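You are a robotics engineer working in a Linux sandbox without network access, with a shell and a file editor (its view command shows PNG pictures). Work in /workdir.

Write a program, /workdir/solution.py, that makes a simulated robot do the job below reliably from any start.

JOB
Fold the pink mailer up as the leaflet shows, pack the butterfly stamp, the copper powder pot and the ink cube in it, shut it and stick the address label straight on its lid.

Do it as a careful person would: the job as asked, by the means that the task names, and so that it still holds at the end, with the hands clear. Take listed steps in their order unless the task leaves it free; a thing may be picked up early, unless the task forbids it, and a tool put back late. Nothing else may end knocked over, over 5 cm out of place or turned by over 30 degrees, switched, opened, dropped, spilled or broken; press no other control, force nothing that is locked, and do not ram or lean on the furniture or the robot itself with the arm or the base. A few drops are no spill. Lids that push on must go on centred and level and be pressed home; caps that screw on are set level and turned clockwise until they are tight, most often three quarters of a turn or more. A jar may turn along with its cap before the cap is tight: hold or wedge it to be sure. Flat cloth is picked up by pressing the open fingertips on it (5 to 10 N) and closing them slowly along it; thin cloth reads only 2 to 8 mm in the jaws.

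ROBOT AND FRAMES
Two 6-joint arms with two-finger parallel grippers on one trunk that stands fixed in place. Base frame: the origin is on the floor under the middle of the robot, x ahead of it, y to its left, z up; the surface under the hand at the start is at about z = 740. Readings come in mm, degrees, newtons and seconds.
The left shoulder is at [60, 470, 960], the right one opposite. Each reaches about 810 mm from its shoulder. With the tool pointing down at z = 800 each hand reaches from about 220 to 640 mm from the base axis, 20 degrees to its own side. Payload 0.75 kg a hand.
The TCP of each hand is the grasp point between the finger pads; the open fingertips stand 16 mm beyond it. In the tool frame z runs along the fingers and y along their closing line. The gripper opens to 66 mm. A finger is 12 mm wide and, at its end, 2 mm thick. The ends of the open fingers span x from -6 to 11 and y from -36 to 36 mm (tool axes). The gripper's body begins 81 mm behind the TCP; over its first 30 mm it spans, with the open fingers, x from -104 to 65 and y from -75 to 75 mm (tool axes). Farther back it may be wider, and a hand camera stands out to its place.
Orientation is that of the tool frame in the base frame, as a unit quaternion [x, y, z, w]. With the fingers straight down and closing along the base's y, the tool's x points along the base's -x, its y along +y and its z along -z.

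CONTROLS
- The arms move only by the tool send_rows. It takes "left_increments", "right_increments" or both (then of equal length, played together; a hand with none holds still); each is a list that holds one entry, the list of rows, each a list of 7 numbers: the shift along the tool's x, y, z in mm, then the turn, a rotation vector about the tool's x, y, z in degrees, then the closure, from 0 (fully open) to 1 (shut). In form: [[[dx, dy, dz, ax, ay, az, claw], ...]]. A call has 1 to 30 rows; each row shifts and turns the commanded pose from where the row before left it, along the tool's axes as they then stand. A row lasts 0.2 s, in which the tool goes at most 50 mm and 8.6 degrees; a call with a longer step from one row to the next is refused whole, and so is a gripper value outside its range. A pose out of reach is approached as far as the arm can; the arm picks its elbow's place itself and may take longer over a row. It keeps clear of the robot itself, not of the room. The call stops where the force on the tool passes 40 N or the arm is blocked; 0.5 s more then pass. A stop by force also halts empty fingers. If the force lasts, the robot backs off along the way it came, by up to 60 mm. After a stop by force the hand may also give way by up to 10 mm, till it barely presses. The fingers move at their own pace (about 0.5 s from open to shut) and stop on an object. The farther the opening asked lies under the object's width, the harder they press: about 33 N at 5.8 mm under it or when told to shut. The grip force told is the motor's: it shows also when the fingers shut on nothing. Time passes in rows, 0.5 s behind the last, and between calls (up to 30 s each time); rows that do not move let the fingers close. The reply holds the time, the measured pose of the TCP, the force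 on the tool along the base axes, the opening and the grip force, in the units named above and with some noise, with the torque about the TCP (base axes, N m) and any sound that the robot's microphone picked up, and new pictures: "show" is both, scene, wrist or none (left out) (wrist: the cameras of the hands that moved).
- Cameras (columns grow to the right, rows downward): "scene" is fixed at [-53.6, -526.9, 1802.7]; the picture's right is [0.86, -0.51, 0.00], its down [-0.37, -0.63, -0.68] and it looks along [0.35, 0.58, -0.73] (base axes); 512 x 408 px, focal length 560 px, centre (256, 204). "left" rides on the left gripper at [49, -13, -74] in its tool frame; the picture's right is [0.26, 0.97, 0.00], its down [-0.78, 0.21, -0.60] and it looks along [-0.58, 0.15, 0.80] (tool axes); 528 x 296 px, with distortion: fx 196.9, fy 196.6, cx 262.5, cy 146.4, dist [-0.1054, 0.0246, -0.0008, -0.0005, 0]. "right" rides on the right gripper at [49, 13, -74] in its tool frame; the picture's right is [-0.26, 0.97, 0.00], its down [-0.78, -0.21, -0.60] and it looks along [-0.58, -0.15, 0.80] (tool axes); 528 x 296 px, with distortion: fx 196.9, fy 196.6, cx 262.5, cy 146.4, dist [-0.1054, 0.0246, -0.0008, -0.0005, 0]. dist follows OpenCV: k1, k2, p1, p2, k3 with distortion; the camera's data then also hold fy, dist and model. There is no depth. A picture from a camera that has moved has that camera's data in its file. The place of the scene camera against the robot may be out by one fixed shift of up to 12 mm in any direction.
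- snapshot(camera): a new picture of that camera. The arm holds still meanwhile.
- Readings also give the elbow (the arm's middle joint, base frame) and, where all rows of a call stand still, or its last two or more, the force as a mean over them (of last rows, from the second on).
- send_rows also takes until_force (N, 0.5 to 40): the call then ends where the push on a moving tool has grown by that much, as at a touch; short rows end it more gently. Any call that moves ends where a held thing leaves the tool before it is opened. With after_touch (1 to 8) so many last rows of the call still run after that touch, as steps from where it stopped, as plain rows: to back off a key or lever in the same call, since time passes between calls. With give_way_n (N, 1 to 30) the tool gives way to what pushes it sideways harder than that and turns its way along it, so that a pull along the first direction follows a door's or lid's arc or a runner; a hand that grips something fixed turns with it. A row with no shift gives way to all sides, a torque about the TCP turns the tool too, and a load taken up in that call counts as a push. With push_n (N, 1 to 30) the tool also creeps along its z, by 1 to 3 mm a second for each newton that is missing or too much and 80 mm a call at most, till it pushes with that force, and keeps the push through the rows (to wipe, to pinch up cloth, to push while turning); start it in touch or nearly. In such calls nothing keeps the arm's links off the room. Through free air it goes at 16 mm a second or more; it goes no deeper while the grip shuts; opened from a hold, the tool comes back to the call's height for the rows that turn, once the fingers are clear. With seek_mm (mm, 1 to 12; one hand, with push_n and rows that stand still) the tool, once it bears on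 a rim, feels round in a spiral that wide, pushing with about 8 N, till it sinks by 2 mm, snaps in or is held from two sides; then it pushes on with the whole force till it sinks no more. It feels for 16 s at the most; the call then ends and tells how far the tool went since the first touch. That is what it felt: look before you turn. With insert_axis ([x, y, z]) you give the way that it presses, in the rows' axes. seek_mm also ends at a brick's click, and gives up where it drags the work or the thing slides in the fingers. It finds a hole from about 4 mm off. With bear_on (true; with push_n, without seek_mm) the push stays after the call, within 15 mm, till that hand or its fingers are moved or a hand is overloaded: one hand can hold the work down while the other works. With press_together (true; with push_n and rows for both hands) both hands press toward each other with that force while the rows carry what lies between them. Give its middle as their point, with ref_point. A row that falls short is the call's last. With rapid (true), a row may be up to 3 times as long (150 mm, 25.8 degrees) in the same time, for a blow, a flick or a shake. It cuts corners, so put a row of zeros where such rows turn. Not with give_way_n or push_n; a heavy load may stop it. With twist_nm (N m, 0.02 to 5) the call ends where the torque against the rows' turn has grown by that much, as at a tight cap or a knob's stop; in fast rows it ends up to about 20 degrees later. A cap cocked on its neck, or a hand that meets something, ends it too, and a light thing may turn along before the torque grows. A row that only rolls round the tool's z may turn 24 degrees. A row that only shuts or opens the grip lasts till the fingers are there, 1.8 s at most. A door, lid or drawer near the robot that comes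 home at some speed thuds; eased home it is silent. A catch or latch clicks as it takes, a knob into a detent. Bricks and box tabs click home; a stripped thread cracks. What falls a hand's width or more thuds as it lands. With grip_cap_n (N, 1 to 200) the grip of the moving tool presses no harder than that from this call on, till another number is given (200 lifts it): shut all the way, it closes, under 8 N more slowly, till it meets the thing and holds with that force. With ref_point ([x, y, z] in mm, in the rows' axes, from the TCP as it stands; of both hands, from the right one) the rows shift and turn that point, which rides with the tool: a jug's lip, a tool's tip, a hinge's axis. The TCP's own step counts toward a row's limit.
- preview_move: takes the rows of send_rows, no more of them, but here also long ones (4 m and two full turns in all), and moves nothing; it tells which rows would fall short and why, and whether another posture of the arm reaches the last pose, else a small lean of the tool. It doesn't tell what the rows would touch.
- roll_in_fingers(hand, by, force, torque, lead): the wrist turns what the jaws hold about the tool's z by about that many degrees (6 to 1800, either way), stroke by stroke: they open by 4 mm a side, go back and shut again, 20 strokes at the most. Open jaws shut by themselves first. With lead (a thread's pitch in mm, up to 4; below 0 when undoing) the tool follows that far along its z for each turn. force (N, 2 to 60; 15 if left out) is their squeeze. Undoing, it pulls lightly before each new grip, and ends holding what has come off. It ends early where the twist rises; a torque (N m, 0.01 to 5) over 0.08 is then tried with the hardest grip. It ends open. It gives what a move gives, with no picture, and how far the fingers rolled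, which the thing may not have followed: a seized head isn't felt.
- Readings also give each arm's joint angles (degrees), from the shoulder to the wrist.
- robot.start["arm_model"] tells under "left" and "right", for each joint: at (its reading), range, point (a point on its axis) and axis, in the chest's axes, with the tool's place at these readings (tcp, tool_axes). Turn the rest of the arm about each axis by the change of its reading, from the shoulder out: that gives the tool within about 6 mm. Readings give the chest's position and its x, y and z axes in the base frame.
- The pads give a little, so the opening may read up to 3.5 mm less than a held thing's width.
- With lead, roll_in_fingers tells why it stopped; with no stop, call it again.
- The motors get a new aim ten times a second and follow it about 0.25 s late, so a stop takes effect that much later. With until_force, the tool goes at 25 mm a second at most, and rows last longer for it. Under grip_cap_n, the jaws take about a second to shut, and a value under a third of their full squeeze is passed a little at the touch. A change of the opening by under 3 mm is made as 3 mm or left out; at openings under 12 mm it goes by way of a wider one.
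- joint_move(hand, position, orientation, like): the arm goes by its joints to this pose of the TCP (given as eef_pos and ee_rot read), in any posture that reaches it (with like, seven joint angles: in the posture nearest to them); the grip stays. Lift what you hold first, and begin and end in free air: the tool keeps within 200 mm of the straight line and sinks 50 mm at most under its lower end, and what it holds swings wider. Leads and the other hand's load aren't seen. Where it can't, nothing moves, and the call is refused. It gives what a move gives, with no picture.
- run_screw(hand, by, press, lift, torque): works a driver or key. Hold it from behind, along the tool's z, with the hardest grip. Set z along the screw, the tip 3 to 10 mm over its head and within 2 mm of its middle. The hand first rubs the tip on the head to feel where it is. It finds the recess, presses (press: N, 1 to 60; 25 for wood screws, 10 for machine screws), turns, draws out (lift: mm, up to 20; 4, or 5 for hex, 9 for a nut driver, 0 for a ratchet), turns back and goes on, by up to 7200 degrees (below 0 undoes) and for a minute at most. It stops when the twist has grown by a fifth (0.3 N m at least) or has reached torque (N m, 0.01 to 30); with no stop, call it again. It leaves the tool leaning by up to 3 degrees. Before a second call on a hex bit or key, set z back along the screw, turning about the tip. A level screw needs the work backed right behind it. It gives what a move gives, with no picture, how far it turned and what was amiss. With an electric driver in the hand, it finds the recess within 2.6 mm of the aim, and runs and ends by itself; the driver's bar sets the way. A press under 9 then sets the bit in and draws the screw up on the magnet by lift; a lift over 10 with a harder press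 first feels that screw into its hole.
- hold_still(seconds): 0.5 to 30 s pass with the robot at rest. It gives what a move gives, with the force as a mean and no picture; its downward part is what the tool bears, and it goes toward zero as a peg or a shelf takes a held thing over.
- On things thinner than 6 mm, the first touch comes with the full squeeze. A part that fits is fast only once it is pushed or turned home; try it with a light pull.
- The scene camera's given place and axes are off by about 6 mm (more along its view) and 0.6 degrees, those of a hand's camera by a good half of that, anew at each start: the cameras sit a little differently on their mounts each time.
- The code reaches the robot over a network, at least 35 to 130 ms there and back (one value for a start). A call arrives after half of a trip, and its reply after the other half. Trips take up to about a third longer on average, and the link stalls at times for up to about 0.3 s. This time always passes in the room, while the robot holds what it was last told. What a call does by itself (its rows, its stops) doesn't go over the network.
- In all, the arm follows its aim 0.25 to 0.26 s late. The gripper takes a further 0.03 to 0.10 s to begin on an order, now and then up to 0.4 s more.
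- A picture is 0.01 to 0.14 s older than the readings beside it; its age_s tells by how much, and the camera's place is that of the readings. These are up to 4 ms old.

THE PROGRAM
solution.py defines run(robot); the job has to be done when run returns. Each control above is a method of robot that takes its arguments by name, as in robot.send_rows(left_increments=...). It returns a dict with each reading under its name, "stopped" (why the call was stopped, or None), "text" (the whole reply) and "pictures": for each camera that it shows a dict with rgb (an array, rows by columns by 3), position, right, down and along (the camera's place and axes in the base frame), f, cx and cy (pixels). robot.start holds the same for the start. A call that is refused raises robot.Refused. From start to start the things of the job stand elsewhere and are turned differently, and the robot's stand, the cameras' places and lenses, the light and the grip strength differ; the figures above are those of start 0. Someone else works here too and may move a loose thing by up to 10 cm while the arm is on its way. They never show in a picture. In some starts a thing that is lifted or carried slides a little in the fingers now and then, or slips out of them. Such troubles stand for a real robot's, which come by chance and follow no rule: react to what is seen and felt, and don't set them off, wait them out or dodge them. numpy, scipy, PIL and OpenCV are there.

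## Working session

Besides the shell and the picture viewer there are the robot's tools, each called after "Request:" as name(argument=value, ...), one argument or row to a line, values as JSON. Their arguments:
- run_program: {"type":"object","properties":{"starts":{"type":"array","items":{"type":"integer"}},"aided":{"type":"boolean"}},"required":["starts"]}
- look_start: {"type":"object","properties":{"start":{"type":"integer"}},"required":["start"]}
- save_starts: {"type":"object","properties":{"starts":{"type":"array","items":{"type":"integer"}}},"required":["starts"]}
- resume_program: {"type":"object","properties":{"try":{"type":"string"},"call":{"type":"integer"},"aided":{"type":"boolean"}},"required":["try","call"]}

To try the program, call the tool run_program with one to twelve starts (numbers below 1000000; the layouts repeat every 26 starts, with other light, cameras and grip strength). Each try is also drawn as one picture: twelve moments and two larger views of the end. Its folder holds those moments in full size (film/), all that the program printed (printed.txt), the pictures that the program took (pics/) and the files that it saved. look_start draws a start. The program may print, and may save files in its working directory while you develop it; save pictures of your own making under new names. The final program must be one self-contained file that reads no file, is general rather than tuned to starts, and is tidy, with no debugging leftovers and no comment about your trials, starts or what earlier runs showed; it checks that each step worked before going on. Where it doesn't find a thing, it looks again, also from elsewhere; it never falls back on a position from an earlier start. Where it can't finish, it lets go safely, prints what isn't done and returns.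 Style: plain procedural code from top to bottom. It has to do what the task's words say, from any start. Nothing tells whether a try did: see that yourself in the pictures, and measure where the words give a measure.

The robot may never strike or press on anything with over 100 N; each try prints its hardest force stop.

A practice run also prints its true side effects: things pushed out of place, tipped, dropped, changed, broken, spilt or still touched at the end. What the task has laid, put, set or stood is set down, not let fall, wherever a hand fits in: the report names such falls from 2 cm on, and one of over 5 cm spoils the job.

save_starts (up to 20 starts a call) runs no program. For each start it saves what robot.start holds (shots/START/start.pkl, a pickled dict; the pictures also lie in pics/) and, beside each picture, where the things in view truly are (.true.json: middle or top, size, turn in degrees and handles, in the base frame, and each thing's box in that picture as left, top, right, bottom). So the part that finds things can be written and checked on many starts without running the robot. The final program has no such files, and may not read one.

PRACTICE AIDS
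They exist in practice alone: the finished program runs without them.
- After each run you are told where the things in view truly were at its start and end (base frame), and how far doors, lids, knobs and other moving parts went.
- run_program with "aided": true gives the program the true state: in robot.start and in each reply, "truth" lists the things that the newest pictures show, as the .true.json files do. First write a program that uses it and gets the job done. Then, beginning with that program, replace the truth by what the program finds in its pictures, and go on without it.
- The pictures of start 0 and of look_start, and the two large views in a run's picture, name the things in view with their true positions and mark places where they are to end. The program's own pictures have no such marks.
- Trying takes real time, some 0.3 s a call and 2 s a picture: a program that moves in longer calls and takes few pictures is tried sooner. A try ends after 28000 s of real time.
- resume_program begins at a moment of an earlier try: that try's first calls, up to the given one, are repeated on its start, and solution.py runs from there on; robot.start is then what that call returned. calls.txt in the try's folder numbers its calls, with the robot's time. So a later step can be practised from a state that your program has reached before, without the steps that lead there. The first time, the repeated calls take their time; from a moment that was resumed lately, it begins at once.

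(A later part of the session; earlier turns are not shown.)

Request:
run_program(
  starts=[0,19,14,5,16,15,2,8],
  aided=true,
)

```text
start 0: the program ran to its end; ended at 1116 s after 663 calls; force stops 1, the hardest at 56 N; side effects: kit box left roll is still touched; picture: runs/065_start0/film.png
truly, at the start (base frame, mm): pink mailer middle [328.0, 163.0, 741.0], turned -86.0 degrees; butterfly stamp middle [546.0, 392.0, 752.0], turned 32.0 degrees; pink mailer inside top [332.0, 163.0, 743.0], turned -86.0 degrees; copper powder pot middle [277.0, 418.0, 758.0], turned -10.0 degrees; ink cube middle [353.0, 412.0, 750.0], turned 131.0 degrees; address label middle [466.0, -140.0, 815.0], turned -53.0 degrees; pink mailer left inner wall middle [316.0, 336.0, 741.0], turned to -0.0 degrees (shut 90.0, open 0.0); pink mailer left wall top middle [318.0, 307.0, 741.0], turned to -0.0 degrees (shut 90.0, open 0.0); pink mailer left back ear middle [397.0, 275.0, 741.0], turned to 0.0 degrees (shut 90.0, open 0.0); pink mailer left outer wall middle [320.0, 278.0, 741.0], turned to -0.0 degrees (shut 90.0, open 0.0); pink mailer right inner wall middle [340.0, -11.0, 741.0], turned to -0.0 degrees (shut 90.0, open 0.0); pink mailer right wall top middle [338.0, 18.0, 741.0], turned to -0.0 degrees (shut 90.0, open 0.0); pink mailer right front ear middle [259.0, 51.0, 741.0], turned to -0.0 degrees (shut 90.0, open 0.0); pink mailer right outer wall middle [336.0, 48.0, 741.0], turned to -0.0 degrees (shut 90.0, open 0.0); pink mailer left lid wing middle [476.0, 270.0, 741.0], turned to 0.0 degrees (shut 90.0, open 0.0); pink mailer left front ear middle [244.0, 265.0, 741.0], turned to -0.0 degrees (shut 90.0, open 0.0)
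truly, at the end (base frame, mm): pink mailer middle [376.0, 46.0, 741.0], turned -80.0 degrees; butterfly stamp middle [379.0, 14.0, 755.0], turned 10.0 degrees; pink mailer inside top [380.0, 46.0, 743.0], turned -80.0 degrees; copper powder pot middle [392.0, 80.0, 761.0], turned -80.0 degrees; ink cube middle [347.0, 75.0, 753.0], turned 98.0 degrees; address label middle [466.0, -140.0, 815.0], turned -53.0 degrees; pink mailer left wall top middle [362.0, 130.0, 795.0], turned to 88.1 degrees (shut 90.0, open 0.0); pink mailer left outer wall middle [361.0, 133.0, 768.0], turned to 89.7 degrees (shut 90.0, open 0.0); pink mailer left inner wall middle [363.0, 126.0, 769.0], turned to 91.2 degrees (shut 90.0, open 0.0); pink mailer left lid wing middle [396.0, 123.0, 845.0], turned to 103.5 degrees (shut 90.0, open 0.0); pink mailer lid middle [426.0, 54.0, 844.0], turned to 0.7 degrees (shut 90.0, open 0.0); pink mailer back wall middle [427.0, 54.0, 768.0], turned to 90.2 degrees (shut 90.0, open 0.0); pink mailer front wall middle [325.0, 37.0, 768.0], turned to 89.5 degrees (shut 90.0, open 0.0); pink mailer tuck flap middle [407.0, 51.0, 907.0], turned to 53.6 degrees (shut 90.0, open 0.0); pink mailer right lid wing middle [420.0, -21.0, 845.0], turned to 101.2 degrees (shut 90.0, open 0.0); pink mailer right wall top middle [390.0, -38.0, 795.0], turned to 82.4 degrees (shut 90.0, open 0.0)
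truly, parts that move: pink mailer left inner wall turns from 90 (shut) to 0 (open) degrees: -0 at the start, -0.1 to 107.6 on the way, 91.2 at the end; pink mailer left wall top turns from 90 (shut) to 0 (open) degrees: -0 at the start, -0 to 98.1 on the way, 88.1 at the end; pink mailer left back ear turns from 90 (shut) to 0 (open) degrees: 0 at the start, 0 to 172 on the way, 89.4 at the end; pink mailer left outer wall turns from 90 (shut) to 0 (open) degrees: -0 at the start, -0 to 91.3 on the way, 89.7 at the end; pink mailer right inner wall turns from 90 (shut) to 0 (open) degrees: -0 at the start, -0 to 108.4 on the way, 96.8 at the end; pink mailer right wall top turns from 90 (shut) to 0 (open) degrees: -0 at the start, -0 to 98.5 on the way, 82.4 at the end; pink mailer right front ear turns from 90 (shut) to 0 (open) degrees: -0 at the start, -73.4 to 168 on the way, 89.4 at the end; pink mailer right outer wall turns from 90 (shut) to 0 (open) degrees: -0 at the start, -0 to 90.5 on the way, 89.5 at the end
left [-0.7 -0.1  0.2  0.8  0.2 -7.6] [-2.5  2.3  4.3] [ 0.1 -0.2  0.1]
right [-1.3 -0.3 -0.2  4.3  0.4 -1. ] [-1.2 -1.  -3.4] [ 0.1 -0.2 -0. ]
calibrated on 12 of 12 chi 1.27
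step 12 (roll the right side over) took 2 tries
Trouble while trying to crease the left side: stopped in row 4 (left hand): the force on the tool passed its limit at 56 N (the readings are from after the stop); the commanded pose is now the measured one
step 13 (crease the left side) took 2 tries
Trouble while trying to shut the lid: the right hand cannot reach [448.  62. 960.]
Trouble while trying to shut the lid: the right hand cannot reach [448.  62. 960.]
Trouble while trying to shut the lid: the right hand cannot reach [448.  62. 960.]
FAILED step 20 could not shut the lid at call 663: [377.  50. -80.] F=90 B=90 tuck=54 Lfe=87 Lbe=89 Lout=90 Ltop=88 Lin=91 Lwing=104 Rfe=89 Rbe=89 Rout=90 Rtop=82 Rin=97 Rwing=101

start 19: the program ran to its end; ended at 584 s after 318 calls; force stops 1, the hardest at 40 N; side effects: kit box is still touched; picture: runs/065_start19/film.png
truly, at the start (base frame, mm): pink mailer middle [303.0, 123.0, 741.0], turned -113.0 degrees; butterfly stamp middle [346.0, 401.0, 752.0], turned 148.0 degrees; pink mailer inside top [307.0, 122.0, 743.0], turned -113.0 degrees; copper powder pot middle [551.0, 281.0, 758.0], turned -150.0 degrees; ink cube middle [292.0, 492.0, 750.0], turned 126.0 degrees; address label middle [429.0, -179.0, 815.0], turned -91.0 degrees; pink mailer right outer wall middle [259.0, 18.0, 741.0], turned to -0.0 degrees (shut 90.0, open 0.0); pink mailer right wall top middle [247.0, -10.0, 741.0], turned to -0.0 degrees (shut 90.0, open 0.0); pink mailer right back ear middle [332.0, -5.0, 741.0], turned to 0.0 degrees (shut 90.0, open 0.0); pink mailer right inner wall middle [236.0, -37.0, 741.0], turned to -0.0 degrees (shut 90.0, open 0.0); pink mailer right front ear middle [191.0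, 54.0, 741.0], turned to -0.0 degrees (shut 90.0, open 0.0); pink mailer back wall middle [375.0, 93.0, 741.0], turned to -0.0 degrees (shut 90.0, open 0.0); pink mailer right lid wing middle [409.0, -25.0, 741.0], turned to 0.0 degrees (shut 90.0, open 0.0); pink mailer front wall middle [232.0, 154.0, 741.0], turned to 0.0 degrees (shut 90.0, open 0.0); pink mailer lid middle [446.0, 63.0, 741.0], turned to -0.0 degrees (shut 90.0, open 0.0); pink mailer left back ear middle [416.0, 192.0, 741.0], turned to 0.0 degrees (shut 90.0, open 0.0)
truly, at the end (base frame, mm): pink mailer middle [399.0, 91.0, 741.0], turned -88.0 degrees; butterfly stamp middle [346.0, 401.0, 752.0], turned 148.0 degrees; pink mailer inside top [403.0, 91.0, 743.0], turned -88.0 degrees; copper powder pot middle [551.0, 281.0, 758.0], turned -150.0 degrees; ink cube middle [292.0, 492.0, 750.0], turned 126.0 degrees; address label middle [429.0, -179.0, 815.0], turned -91.0 degrees; pink mailer back wall middle [472.0, 93.0, 757.0], turned to 34.4 degrees (shut 90.0, open 0.0); pink mailer front wall middle [344.0, 89.0, 767.0], turned to 81.9 degrees (shut 90.0, open 0.0); pink mailer right front ear middle [369.0, 3.0, 769.0], turned to 85.8 degrees (shut 90.0, open 0.0); pink mailer right back ear middle [461.0, 8.0, 774.0], turned to 91.6 degrees (shut 90.0, open 0.0); pink mailer right outer wall middle [403.0, -24.0, 742.0], turned to 0.1 degrees (shut 90.0, open 0.0); pink mailer left front ear middle [363.0, 175.0, 769.0], turned to 88.7 degrees (shut 90.0, open 0.0); pink mailer left back ear middle [456.0, 177.0, 774.0], turned to 90.0 degrees (shut 90.0, open 0.0); pink mailer left outer wall middle [395.0, 205.0, 742.0], turned to 0.1 degrees (shut 90.0, open 0.0); pink mailer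 right wall top middle [404.0, -54.0, 742.0], turned to 0.1 degrees (shut 90.0, open 0.0); pink mailer lid middle [535.0, 95.0, 799.0], turned to -0.4 degrees (shut 90.0, open 0.0)
truly, parts that move: pink mailer right outer wall turns from 90 (shut) to 0 (open) degrees: -0 at the start, -0 to 0.6 on the way, 0.1 at the end; pink mailer right wall top turns from 90 (shut) to 0 (open) degrees: -0 at the start, -0 to 0.2 on the way, 0.1 at the end; pink mailer right back ear turns from 90 (shut) to 0 (open) degrees: 0 at the start, 0 to 172 on the way, 91.6 at the end; pink mailer right inner wall turns from 90 (shut) to 0 (open) degrees: -0 at the start, -0 to -0 on the way, -0 at the end; pink mailer right front ear turns from 90 (shut) to 0 (open) degrees: -0 at the start, -26 to 166.2 on the way, 85.8 at the end; pink mailer back wall turns from 90 (shut) to 0 (open) degrees: -0 at the start, -0.2 to 86.8 on the way, 34.4 at the end; pink mailer right lid wing turns from 90 (shut) to 0 (open) degrees: 0 at the start, 0 to 0 on the way, 0 at the end; pink mailer front wall turns from 90 (shut) to 0 (open) degrees: 0 at the start, 0 to 146 on the way, 81.9 at the end
left [-0.  -0.  -0.1 -0.3  1.3  1.9] [-0.5  2.8 -0.9] [-0.2 -0.  -0. ]
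right [-0.1  0.  -0.1  1.2  0.6  1.6] [-1.1 -3.5 -2.7] [ 0.2 -0.2  0. ]
calibrated on 12 of 12 chi 0.3
FAILED step 10 could not set the front wall upright at call 318: [396.  94. -88.] F=82 B=34 Lfe=89 Lbe=90 Rfe=86 Rbe=92

start 14: the program ran to its end; ended at 765 s after 439 calls; force stops 0; side effects: kit box left front ear is still touched; kit box left back ear is still touched; picture: runs/065_start14/film.png
truly, at the start (base frame, mm): pink mailer middle [333.0, -14.0, 741.0], turned -76.0 degrees; butterfly stamp middle [352.0, 253.0, 752.0], turned 50.0 degrees; pink mailer inside top [337.0, -13.0, 743.0], turned -76.0 degrees; copper powder pot middle [432.0, 247.0, 758.0], turned -67.0 degrees; ink cube middle [522.0, 238.0, 750.0], turned -45.0 degrees; address label middle [514.0, -321.0, 815.0], turned -128.0 degrees; pink mailer right outer wall middle [360.0, -126.0, 741.0], turned to -0.0 degrees (shut 90.0, open 0.0); pink mailer right wall top middle [367.0, -155.0, 741.0], turned to -0.0 degrees (shut 90.0, open 0.0); pink mailer right front ear middle [284.0, -136.0, 741.0], turned to -0.0 degrees (shut 90.0, open 0.0); pink mailer right back ear middle [433.0, -100.0, 741.0], turned to 0.0 degrees (shut 90.0, open 0.0); pink mailer right inner wall middle [374.0, -183.0, 741.0], turned to -0.0 degrees (shut 90.0, open 0.0); pink mailer front wall middle [258.0, -32.0, 741.0], turned to 0.0 degrees (shut 90.0, open 0.0); pink mailer back wall middle [409.0, 4.0, 741.0], turned to -0.0 degrees (shut 90.0, open 0.0); pink mailer right lid wing middle [507.0, -71.0, 741.0], turned to 0.0 degrees (shut 90.0, open 0.0); pink mailer lid middle [483.0, 22.0, 741.0], turned to -0.0 degrees (shut 90.0, open 0.0); pink mailer left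 outer wall middle [306.0, 98.0, 741.0], turned to -0.0 degrees (shut 90.0, open 0.0)
truly, at the end (base frame, mm): pink mailer middle [384.0, 23.0, 742.0], turned -72.0 degrees; butterfly stamp middle [352.0, 254.0, 752.0], turned 50.0 degrees; pink mailer inside top [387.0, 24.0, 743.0], turned -72.0 degrees; copper powder pot middle [432.0, 247.0, 758.0], turned -67.0 degrees; address label middle [514.0, -321.0, 815.0], turned -128.0 degrees; pink mailer left back ear middle [385.0, 112.0, 767.0], turned to 90.2 degrees (shut 90.0, open 0.0); pink mailer left outer wall middle [348.0, 132.0, 742.0], turned to 0.9 degrees (shut 90.0, open 0.0); pink mailer left front ear middle [326.0, 95.0, 769.0], turned to 86.3 degrees (shut 90.0, open 0.0); pink mailer left wall top middle [339.0, 160.0, 742.0], turned to 0.1 degrees (shut 90.0, open 0.0); pink mailer left lid wing middle [405.0, 131.0, 845.0], turned to 0.0 degrees (shut 90.0, open 0.0); pink mailer back wall middle [433.0, 39.0, 768.0], turned to 88.9 degrees (shut 90.0, open 0.0); pink mailer left inner wall middle [330.0, 188.0, 743.0], turned to -0.0 degrees (shut 90.0, open 0.0); pink mailer front wall middle [331.0, 6.0, 767.0], turned to 82.5 degrees (shut 90.0, open 0.0); pink mailer lid middle [435.0, 39.0, 844.0], turned to -0.3 degrees (shut 90.0, open 0.0); pink mailer right inner wall middle [409.0, -55.0, 770.0], turned to 103.0 degrees (shut 90.0, open 0.0); pink mailer right back ear middle [438.0, -49.0, 767.0], turned to 89.4 degrees (shut 90.0, open 0.0)
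truly, parts that move: pink mailer right outer wall turns from 90 (shut) to 0 (open) degrees: -0 at the start, -0 to 90.5 on the way, 89.6 at the end; pink mailer right wall top turns from 90 (shut) to 0 (open) degrees: -0 at the start, -0 to 90.4 on the way, 76 at the end; pink mailer right front ear turns from 90 (shut) to 0 (open) degrees: -0 at the start, -72.2 to 170.1 on the way, 89.4 at the end; pink mailer right back ear turns from 90 (shut) to 0 (open) degrees: 0 at the start, 0 to 172 on the way, 89.4 at the end; pink mailer right inner wall turns from 90 (shut) to 0 (open) degrees: -0 at the start, -0 to 107.4 on the way, 103 at the end; pink mailer front wall turns from 90 (shut) to 0 (open) degrees: 0 at the start, 0 to 159.2 on the way, 82.5 at the end; pink mailer back wall turns from 90 (shut) to 0 (open) degrees: -0 at the start, -0 to 88.9 on the way, 88.9 at the end; pink mailer right lid wing turns from 90 (shut) to 0 (open) degrees: 0 at the start, 0 to 0 on the way, 0 at the end
left [-0.1  0.1 -0.  -1.2  0.8 -2.6] [2.5 0.1 1.5] [-0.1 -0.2  0. ]
right [-1.6 -0.2 -0.   5.   0.2  5.3] [-0.1  2.3 -2.1] [-0.2  0.1  0. ]
calibrated on 11 of 12 chi 0.48
FAILED step 12 could not roll the right side over at call 439: [384.  27. -72.] F=82 B=89 Lfe=86 Lbe=90 Rfe=88 Rbe=89 Rout=90 Rtop=90 Rin=103

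start 5: the program ran to its end; ended at 1145 s after 628 calls; force stops 0; side effects: none; picture: runs/065_start5/film.png
truly, at the start (base frame, mm): pink mailer middle [389.0, 17.0, 741.0], turned -90.0 degrees; butterfly stamp middle [602.0, 315.0, 752.0], turned -46.0 degrees; pink mailer inside top [393.0, 17.0, 743.0], turned -90.0 degrees; copper powder pot middle [434.0, 269.0, 758.0], turned 44.0 degrees; ink cube middle [339.0, 267.0, 750.0], turned 86.0 degrees; address label middle [443.0, -284.0, 815.0], turned -119.0 degrees; pink mailer left inner wall middle [388.0, 190.0, 741.0], turned to 0.0 degrees (shut 90.0, open 0.0); pink mailer left wall top middle [388.0, 161.0, 741.0], turned to -0.0 degrees (shut 90.0, open 0.0); pink mailer left outer wall middle [388.0, 132.0, 741.0], turned to -0.0 degrees (shut 90.0, open 0.0); pink mailer left back ear middle [465.0, 124.0, 741.0], turned to 0.0 degrees (shut 90.0, open 0.0); pink mailer left front ear middle [312.0, 123.0, 741.0], turned to -0.0 degrees (shut 90.0, open 0.0); pink mailer front wall middle [311.0, 16.0, 741.0], turned to 0.0 degrees (shut 90.0, open 0.0); pink mailer right front ear middle [313.0, -91.0, 741.0], turned to -0.0 degrees (shut 90.0, open 0.0); pink mailer left lid wing middle [543.0, 114.0, 741.0], turned to 0.0 degrees (shut 90.0, open 0.0); pink mailer right outer wall middle [390.0, -98.0, 741.0], turned to -0.0 degrees (shut 90.0, open 0.0); pink mailer right wall top middle [390.0, -128.0, 741.0], turned to -0.0 degrees (shut 90.0, open 0.0)
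truly, at the end (base frame, mm): address label middle [401.0, -9.0, 794.0], turned -81.0 degrees; pink mailer left wall top middle [381.0, 96.0, 794.0], turned to 94.0 degrees (shut 90.0, open 0.0); pink mailer right wall top middle [406.0, -72.0, 794.0], turned to 93.2 degrees (shut 90.0, open 0.0); pink mailer left outer wall middle [380.0, 99.0, 768.0], turned to 89.5 degrees (shut 90.0, open 0.0); pink mailer left lid wing middle [383.0, 84.0, 774.0], turned to 103.3 degrees (shut 90.0, open 0.0); pink mailer left inner wall middle [381.0, 92.0, 768.0], turned to 85.2 degrees (shut 90.0, open 0.0); pink mailer right lid wing middle [405.0, -63.0, 773.0], turned to 92.7 degrees (shut 90.0, open 0.0); pink mailer right outer wall middle [406.0, -76.0, 768.0], turned to 89.5 degrees (shut 90.0, open 0.0); pink mailer right inner wall middle [405.0, -69.0, 768.0], turned to 86.0 degrees (shut 90.0, open 0.0); pink mailer lid middle [394.0, 12.0, 792.0], turned to 91.5 degrees (shut 90.0, open 0.0); pink mailer front wall middle [342.0, 4.0, 768.0], turned to 89.3 degrees (shut 90.0, open 0.0); pink mailer back wall middle [444.0, 19.0, 768.0], turned to 91.2 degrees (shut 90.0, open 0.0); label feeder middle [477.0, -302.0, 777.0], turned -119.0 degrees
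truly, parts that move: pink mailer left inner wall turns from 90 (shut) to 0 (open) degrees: 0 at the start, 0 to 106.4 on the way, 85.2 at the end; pink mailer left wall top turns from 90 (shut) to 0 (open) degrees: -0 at the start, -0 to 99.8 on the way, 94 at the end; pink mailer left outer wall turns from 90 (shut) to 0 (open) degrees: -0 at the start, -0 to 90.5 on the way, 89.5 at the end; pink mailer left back ear turns from 90 (shut) to 0 (open) degrees: 0 at the start, 0 to 172 on the way, 89.4 at the end; pink mailer left front ear turns from 90 (shut) to 0 (open) degrees: -0 at the start, -71.8 to 168.4 on the way, 89.4 at the end; pink mailer front wall turns from 90 (shut) to 0 (open) degrees: 0 at the start, 0 to 159.2 on the way, 89.3 at the end; pink mailer right front ear turns from 90 (shut) to 0 (open) degrees: -0 at the start, -71.8 to 171.6 on the way, 89.4 at the end; pink mailer left lid wing turns from 90 (shut) to 0 (open) degrees: 0 at the start, 0 to 172 on the way, 103.3 at the end
left [-0.8 -0.6  0.3  2.8 -0.1 -1.6] [ 7.  -2.9 -3. ] [-0.1  0.   0. ]
right [-0.1 -0.4  0.3  0.  -0.1  0.9] [1.2 1.2 2. ] [-0.2 -0.2  0. ]
calibrated on 12 of 12 chi 0.39
ended after step 21, call 628, 1511 s real

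start 16: the program ran to its end; ended at 928 s after 517 calls; force stops 0; side effects: none; picture: runs/065_start16/film.png
truly, at the start (base frame, mm): pink mailer middle [285.0, -89.0, 741.0], turned -92.0 degrees; butterfly stamp middle [455.0, 141.0, 752.0], turned -155.0 degrees; pink mailer inside top [289.0, -89.0, 743.0], turned -92.0 degrees; copper powder pot middle [325.0, 283.0, 758.0], turned 96.0 degrees; ink cube middle [526.0, 238.0, 750.0], turned 178.0 degrees; address label middle [413.0, -360.0, 815.0], turned -123.0 degrees; pink mailer back wall middle [363.0, -92.0, 741.0], turned to -0.0 degrees (shut 90.0, open 0.0); pink mailer right back ear middle [359.0, -199.0, 741.0], turned to 0.0 degrees (shut 90.0, open 0.0); pink mailer right outer wall middle [282.0, -204.0, 741.0], turned to -0.0 degrees (shut 90.0, open 0.0); pink mailer lid middle [440.0, -94.0, 741.0], turned to -0.0 degrees (shut 90.0, open 0.0); pink mailer right wall top middle [281.0, -234.0, 741.0], turned to -0.0 degrees (shut 90.0, open 0.0); pink mailer right lid wing middle [437.0, -190.0, 741.0], turned to 0.0 degrees (shut 90.0, open 0.0); pink mailer front wall middle [208.0, -87.0, 741.0], turned to 0.0 degrees (shut 90.0, open 0.0); pink mailer left inner wall middle [291.0, 84.0, 741.0], turned to 0.0 degrees (shut 90.0, open 0.0); pink mailer left back ear middle [365.0, 16.0, 741.0], turned to 0.0 degrees (shut 90.0, open 0.0); pink mailer right front ear middle [205.0, -194.0, 741.0], turned to -0.0 degrees (shut 90.0, open 0.0)
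truly, at the end (base frame, mm): pink mailer middle [428.0, -4.0, 741.0], turned -118.0 degrees; butterfly stamp middle [414.0, -29.0, 755.0], turned 152.0 degrees; pink mailer inside top [431.0, -6.0, 743.0], turned -118.0 degrees; copper powder pot middle [462.0, 13.0, 761.0], turned 16.0 degrees; ink cube middle [526.0, 238.0, 750.0], turned 178.0 degrees; address label middle [413.0, -360.0, 815.0], turned -123.0 degrees; pink mailer right lid wing middle [428.0, -113.0, 845.0], turned to 0.0 degrees (shut 90.0, open 0.0); pink mailer right wall top middle [388.0, -79.0, 795.0], turned to 81.5 degrees (shut 90.0, open 0.0); pink mailer tuck flap middle [473.0, -28.0, 917.0], turned to -0.0 degrees (shut 90.0, open 0.0); pink mailer left wall top middle [468.0, 71.0, 794.0], turned to 93.9 degrees (shut 90.0, open 0.0); pink mailer right outer wall middle [386.0, -82.0, 768.0], turned to 89.5 degrees (shut 90.0, open 0.0); pink mailer left front ear middle [442.0, 85.0, 767.0], turned to 89.4 degrees (shut 90.0, open 0.0); pink mailer left lid wing middle [518.0, 57.0, 845.0], turned to 0.9 degrees (shut 90.0, open 0.0); pink mailer front wall middle [382.0, 20.0, 768.0], turned to 89.4 degrees (shut 90.0, open 0.0); pink mailer lid middle [473.0, -28.0, 844.0], turned to 0.3 degrees (shut 90.0, open 0.0); pink mailer left outer wall middle [469.0, 74.0, 768.0], turned to 89.5 degrees (shut 90.0, open 0.0)
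truly, parts that move: pink mailer back wall turns from 90 (shut) to 0 (open) degrees: -0 at the start, -0 to 91.8 on the way, 89.8 at the end; pink mailer right back ear turns from 90 (shut) to 0 (open) degrees: 0 at the start, 0 to 172 on the way, 89.4 at the end; pink mailer right outer wall turns from 90 (shut) to 0 (open) degrees: -0 at the start, -0 to 90.9 on the way, 89.5 at the end; pink mailer lid turns from 90 (shut) to 0 (open) degrees: -0 at the start, -0.5 to 1.2 on the way, 0.3 at the end; pink mailer right wall top turns from 90 (shut) to 0 (open) degrees: -0 at the start, -0 to 96.9 on the way, 81.5 at the end; pink mailer right lid wing turns from 90 (shut) to 0 (open) degrees: 0 at the start, 0 to 0 on the way, 0 at the end; pink mailer front wall turns from 90 (shut) to 0 (open) degrees: 0 at the start, 0 to 160.3 on the way, 89.4 at the end; pink mailer left inner wall turns from 90 (shut) to 0 (open) degrees: 0 at the start, 0 to 105.8 on the way, 85.3 at the end
left [-1.9 -0.4  0.2  5.   1.6 -0.8] [-2.1 -2.8  2.6] [-0.1 -0.3  0. ]
right [ 0.  -0.8  0.5  1.1  0.1  2. ] [ 0.7  2.1 -0.4] [-0.8 -0.1  0. ]
calibrated on 12 of 12 chi 0.5
Trouble while trying to pack the ink cube: the left hand cannot reach [485. 185. 850.]
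Trouble while trying to pack the ink cube: the left hand cannot reach [488. 186. 850.]
Trouble while trying to pack the ink cube: the left hand cannot reach [488. 186. 850.]
Trouble while trying to pack the ink cube: the left hand cannot reach [488. 186. 850.]
FAILED step 18 could not pack the ink cube at call 517: [ 425.   -7. -118.] F=89 B=90 Lfe=89 Lbe=91 Lout=90 Ltop=94 Lin=85 Rfe=89 Rbe=92 Rout=90 Rtop=82 Rin=98

start 15: the program ran to its end; ended at 1417 s after 728 calls; force stops 1, the hardest at 40 N; side effects: none; picture: runs/065_start15/film.png
truly, at the start (base frame, mm): pink mailer middle [421.0, 45.0, 741.0], turned 79.0 degrees; butterfly stamp middle [502.0, 407.0, 752.0], turned -88.0 degrees; pink mailer inside top [417.0, 45.0, 743.0], turned 79.0 degrees; copper powder pot middle [574.0, 299.0, 758.0], turned -32.0 degrees; ink cube middle [477.0, 340.0, 750.0], turned 164.0 degrees; address label middle [346.0, -294.0, 815.0], turned -66.0 degrees; pink mailer left back ear middle [326.0, -46.0, 741.0], turned to 0.0 degrees (shut 90.0, open 0.0); pink mailer left lid wing middle [251.0, -20.0, 741.0], turned to 0.0 degrees (shut 90.0, open 0.0); pink mailer right back ear middle [366.0, 165.0, 741.0], turned to 0.0 degrees (shut 90.0, open 0.0); pink mailer right lid wing middle [287.0, 169.0, 741.0], turned to 0.0 degrees (shut 90.0, open 0.0); pink mailer right inner wall middle [454.0, 215.0, 741.0], turned to -0.0 degrees (shut 90.0, open 0.0); pink mailer left outer wall middle [399.0, -68.0, 741.0], turned to -0.0 degrees (shut 90.0, open 0.0); pink mailer lid middle [269.0, 74.0, 741.0], turned to -0.0 degrees (shut 90.0, open 0.0); pink mailer back wall middle [344.0, 60.0, 741.0], turned to -0.0 degrees (shut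 90.0, open 0.0); pink mailer right wall top middle [449.0, 187.0, 741.0], turned to -0.0 degrees (shut 90.0, open 0.0); pink mailer left wall top middle [394.0, -98.0, 741.0], turned to -0.0 degrees (shut 90.0, open 0.0)
truly, at the end (base frame, mm): address label middle [406.0, -22.0, 794.0], turned -86.0 degrees; pink mailer left wall top middle [394.0, 88.0, 794.0], turned to 93.9 degrees (shut 90.0, open 0.0); pink mailer right wall top middle [409.0, -82.0, 794.0], turned to 92.9 degrees (shut 90.0, open 0.0); pink mailer left outer wall middle [394.0, 91.0, 768.0], turned to 89.5 degrees (shut 90.0, open 0.0); pink mailer left lid wing middle [396.0, 75.0, 774.0], turned to 103.3 degrees (shut 90.0, open 0.0); pink mailer left inner wall middle [395.0, 84.0, 768.0], turned to 85.3 degrees (shut 90.0, open 0.0); pink mailer right lid wing middle [408.0, -73.0, 773.0], turned to 92.8 degrees (shut 90.0, open 0.0); pink mailer right outer wall middle [409.0, -85.0, 768.0], turned to 89.5 degrees (shut 90.0, open 0.0); pink mailer right inner wall middle [408.0, -78.0, 768.0], turned to 86.3 degrees (shut 90.0, open 0.0); label feeder middle [379.0, -279.0, 777.0], turned -65.0 degrees; pink mailer lid middle [402.0, 3.0, 792.0], turned to 91.5 degrees (shut 90.0, open 0.0); pink mailer front wall middle [350.0, -1.0, 768.0], turned to 89.3 degrees (shut 90.0, open 0.0); pink mailer back wall middle [452.0, 7.0, 768.0], turned to 91.2 degrees (shut 90.0, open 0.0); mailer leaflet middle [682.0, -15.0, 873.0], turned -93.0 degrees
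truly, parts that move: pink mailer left back ear turns from 90 (shut) to 0 (open) degrees: 0 at the start, 0 to 172 on the way, 89.4 at the end; pink mailer left lid wing turns from 90 (shut) to 0 (open) degrees: 0 at the start, 0 to 172 on the way, 103.3 at the end; pink mailer right back ear turns from 90 (shut) to 0 (open) degrees: 0 at the start, 0 to 172 on the way, 89.4 at the end; pink mailer right lid wing turns from 90 (shut) to 0 (open) degrees: 0 at the start, 0 to 172 on the way, 92.8 at the end; pink mailer right inner wall turns from 90 (shut) to 0 (open) degrees: -0 at the start, -0 to 107.7 on the way, 86.3 at the end; pink mailer left outer wall turns from 90 (shut) to 0 (open) degrees: -0 at the start, -0 to 90.5 on the way, 89.5 at the end; pink mailer lid turns from 90 (shut) to 0 (open) degrees: -0 at the start, -0.5 to 91.5 on the way, 91.5 at the end; pink mailer back wall turns from 90 (shut) to 0 (open) degrees: -0 at the start, -0 to 91.7 on the way, 91.2 at the end
left [ 0.1 -0.4  0.   1.1 -1.4 -0.3] [-0.8  0.5 -1.4] [ 0.5 -0.3  0. ]
right [ 0.1 -0.4  0.  -0.1 -0.1  0.8] [ 4.1 -1.2 -0.8] [-0.1 -0.1  0. ]
calibrated on 12 of 12 chi 0.34
Trouble while trying to turn the blank: stopped in row 7 (left hand): the force on the tool passed its limit at 40 N (the readings are from after the stop); the commanded pose is now the measured one
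step 2 (turn the blank) took 7 tries
ended after step 21, call 728, 1845 s real

start 2: the program ran to its end; ended at 1257 s after 676 calls; force stops 1, the hardest at 40 N; side effects: none; picture: runs/065_start2/film.png
truly, at the start (base frame, mm): pink mailer middle [354.0, 160.0, 741.0], turned -115.0 degrees; butterfly stamp middle [561.0, 366.0, 752.0], turned -155.0 degrees; pink mailer inside top [358.0, 158.0, 743.0], turned -115.0 degrees; copper powder pot middle [362.0, 470.0, 758.0], turned 43.0 degrees; ink cube middle [326.0, 383.0, 750.0], turned 35.0 degrees; address label middle [344.0, -286.0, 815.0], turned -90.0 degrees; pink mailer right inner wall middle [281.0, 2.0, 741.0], turned to -0.0 degrees (shut 90.0, open 0.0); pink mailer right wall top middle [293.0, 29.0, 741.0], turned to -0.0 degrees (shut 90.0, open 0.0); pink mailer right outer wall middle [306.0, 56.0, 741.0], turned to -0.0 degrees (shut 90.0, open 0.0); pink mailer right front ear middle [240.0, 95.0, 741.0], turned to -0.0 degrees (shut 90.0, open 0.0); pink mailer right back ear middle [378.0, 30.0, 741.0], turned to 0.0 degrees (shut 90.0, open 0.0); pink mailer right lid wing middle [454.0, 7.0, 741.0], turned to 0.0 degrees (shut 90.0, open 0.0); pink mailer front wall middle [284.0, 193.0, 741.0], turned to 0.0 degrees (shut 90.0, open 0.0); pink mailer back wall middle [425.0, 127.0, 741.0], turned to -0.0 degrees (shut 90.0, open 0.0); pink mailer lid middle [494.0, 94.0, 741.0], turned to -0.0 degrees (shut 90.0, open 0.0); pink mailer left outer wall middle [403.0, 264.0, 741.0], turned to -0.0 degrees (shut 90.0, open 0.0)
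truly, at the end (base frame, mm): address label middle [402.0, -19.0, 794.0], turned -84.0 degrees; pink mailer left wall top middle [385.0, 87.0, 794.0], turned to 94.8 degrees (shut 90.0, open 0.0); pink mailer right wall top middle [403.0, -82.0, 795.0], turned to 89.8 degrees (shut 90.0, open 0.0); pink mailer left outer wall middle [385.0, 90.0, 768.0], turned to 89.5 degrees (shut 90.0, open 0.0); pink mailer left lid wing middle [387.0, 75.0, 774.0], turned to 103.3 degrees (shut 90.0, open 0.0); pink mailer left inner wall middle [386.0, 83.0, 768.0], turned to 84.4 degrees (shut 90.0, open 0.0); pink mailer right lid wing middle [403.0, -70.0, 773.0], turned to 101.6 degrees (shut 90.0, open 0.0); pink mailer right outer wall middle [404.0, -86.0, 768.0], turned to 89.5 degrees (shut 90.0, open 0.0); pink mailer right inner wall middle [403.0, -79.0, 769.0], turned to 89.4 degrees (shut 90.0, open 0.0); pink mailer lid middle [395.0, 2.0, 792.0], turned to 91.5 degrees (shut 90.0, open 0.0); pink mailer front wall middle [343.0, -3.0, 768.0], turned to 89.3 degrees (shut 90.0, open 0.0); label feeder middle [382.0, -286.0, 777.0], turned -90.0 degrees; pink mailer back wall middle [445.0, 8.0, 768.0], turned to 91.2 degrees (shut 90.0, open 0.0)
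truly, parts that move: pink mailer right inner wall turns from 90 (shut) to 0 (open) degrees: -0 at the start, -0 to 108.2 on the way, 89.4 at the end; pink mailer right wall top turns from 90 (shut) to 0 (open) degrees: -0 at the start, -0 to 95.9 on the way, 89.8 at the end; pink mailer right outer wall turns from 90 (shut) to 0 (open) degrees: -0 at the start, -0 to 91.8 on the way, 89.5 at the end; pink mailer right front ear turns from 90 (shut) to 0 (open) degrees: -0 at the start, -30.1 to 167.7 on the way, 89.4 at the end; pink mailer right back ear turns from 90 (shut) to 0 (open) degrees: 0 at the start, 0 to 172 on the way, 89.4 at the end; pink mailer right lid wing turns from 90 (shut) to 0 (open) degrees: 0 at the start, 0 to 172 on the way, 101.6 at the end; pink mailer front wall turns from 90 (shut) to 0 (open) degrees: 0 at the start, 0 to 146.7 on the way, 89.3 at the end; pink mailer back wall turns from 90 (shut) to 0 (open) degrees: -0 at the start, -0 to 91.7 on the way, 91.2 at the end
left [-0.8  0.  -0.2  0.3  0.2  2.6] [ 1.4 -2.  -1.9] [ 0.2  0.1 -0. ]
right [ 1.  -0.1 -0.2 -1.1 -2.3 -1.1] [ 1.9 -0.6 -5.3] [-0.4 -0.1 -0. ]
calibrated on 12 of 12 chi 0.36
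step 2 (turn the blank) took 3 tries
Trouble while trying to fold the front wall: stopped in row 2 (right hand): the force on the tool passed its limit at 40 N (the readings are from after the stop); the commanded pose is now the measured one
step 7 (fold the front wall) took 2 tries
ended after step 21, call 676, 1645 s real

start 8: the program ran to its end; ended at 1174 s after 648 calls; force stops 0; side effects: none; picture: runs/065_start8/film.png
truly, at the start (base frame, mm): pink mailer middle [292.0, -75.0, 741.0], turned -89.0 degrees; butterfly stamp middle [440.0, 152.0, 752.0], turned -25.0 degrees; pink mailer inside top [296.0, -75.0, 743.0], turned -89.0 degrees; copper powder pot middle [488.0, 248.0, 758.0], turned 5.0 degrees; ink cube middle [299.0, 207.0, 750.0], turned -150.0 degrees; address label middle [441.0, -305.0, 815.0], turned -112.0 degrees; pink mailer right outer wall middle [294.0, -190.0, 741.0], turned to -0.0 degrees (shut 90.0, open 0.0); pink mailer right back ear middle [371.0, -181.0, 741.0], turned to 0.0 degrees (shut 90.0, open 0.0); pink mailer back wall middle [371.0, -74.0, 741.0], turned to -0.0 degrees (shut 90.0, open 0.0); pink mailer right wall top middle [295.0, -220.0, 741.0], turned to -0.0 degrees (shut 90.0, open 0.0); pink mailer right front ear middle [218.0, -184.0, 741.0], turned to -0.0 degrees (shut 90.0, open 0.0); pink mailer right inner wall middle [296.0, -249.0, 741.0], turned to 0.0 degrees (shut 90.0, open 0.0); pink mailer front wall middle [215.0, -76.0, 741.0], turned to 0.0 degrees (shut 90.0, open 0.0); pink mailer right lid wing middle [449.0, -168.0, 741.0], turned to 0.0 degrees (shut 90.0, open 0.0); pink mailer lid middle [447.0, -72.0, 741.0], turned to -0.0 degrees (shut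 90.0, open 0.0); pink mailer left back ear middle [367.0, 34.0, 741.0], turned to 0.0 degrees (shut 90.0, open 0.0)
truly, at the end (base frame, mm): address label middle [406.0, -19.0, 794.0], turned -87.0 degrees; pink mailer left wall top middle [394.0, 86.0, 794.0], turned to 91.9 degrees (shut 90.0, open 0.0); pink mailer right wall top middle [402.0, -84.0, 794.0], turned to 93.0 degrees (shut 90.0, open 0.0); pink mailer left outer wall middle [394.0, 90.0, 768.0], turned to 89.5 degrees (shut 90.0, open 0.0); pink mailer left lid wing middle [395.0, 74.0, 774.0], turned to 103.3 degrees (shut 90.0, open 0.0); pink mailer left inner wall middle [394.0, 82.0, 769.0], turned to 87.3 degrees (shut 90.0, open 0.0); pink mailer right lid wing middle [402.0, -74.0, 773.0], turned to 94.6 degrees (shut 90.0, open 0.0); pink mailer right outer wall middle [402.0, -87.0, 768.0], turned to 89.5 degrees (shut 90.0, open 0.0); pink mailer right inner wall middle [401.0, -80.0, 768.0], turned to 86.3 degrees (shut 90.0, open 0.0); pink mailer lid middle [398.0, 1.0, 792.0], turned to 91.5 degrees (shut 90.0, open 0.0); pink mailer front wall middle [346.0, -1.0, 768.0], turned to 89.3 degrees (shut 90.0, open 0.0); pink mailer back wall middle [449.0, 3.0, 768.0], turned to 91.2 degrees (shut 90.0, open 0.0); label feeder middle [476.0, -319.0, 777.0], turned -112.0 degrees; mailer leaflet middle [691.0, -61.0, 873.0], turned -91.0 degrees
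truly, parts that move: pink mailer right outer wall turns from 90 (shut) to 0 (open) degrees: -0 at the start, -0 to 90.6 on the way, 89.5 at the end; pink mailer right back ear turns from 90 (shut) to 0 (open) degrees: 0 at the start, 0 to 172 on the way, 89.4 at the end; pink mailer back wall turns from 90 (shut) to 0 (open) degrees: -0 at the start, -0 to 91.7 on the way, 91.2 at the end; pink mailer right wall top turns from 90 (shut) to 0 (open) degrees: -0 at the start, -0 to 99 on the way, 93 at the end; pink mailer right front ear turns from 90 (shut) to 0 (open) degrees: -0 at the start, -75.7 to 172 on the way, 89.4 at the end; pink mailer right inner wall turns from 90 (shut) to 0 (open) degrees: 0 at the start, 0 to 107.6 on the way, 86.3 at the end; pink mailer front wall turns from 90 (shut) to 0 (open) degrees: 0 at the start, 0 to 160.3 on the way, 89.3 at the end; pink mailer right lid wing turns from 90 (shut) to 0 (open) degrees: 0 at the start, 0 to 172 on the way, 94.6 at the end
left [ 1.1  0.4 -0.2 -3.7 -1.4 -1. ] [-1.2 -1.1 -1.5] [0.1 0.1 0. ]
right [-0.1  0.1 -0.8  1.3 -1.   1.4] [-4.1 -2.9  4.3] [0.3 0.1 0. ]
calibrated on 12 of 12 chi 0.43
ended after step 21, call 648, 1556 s real
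```

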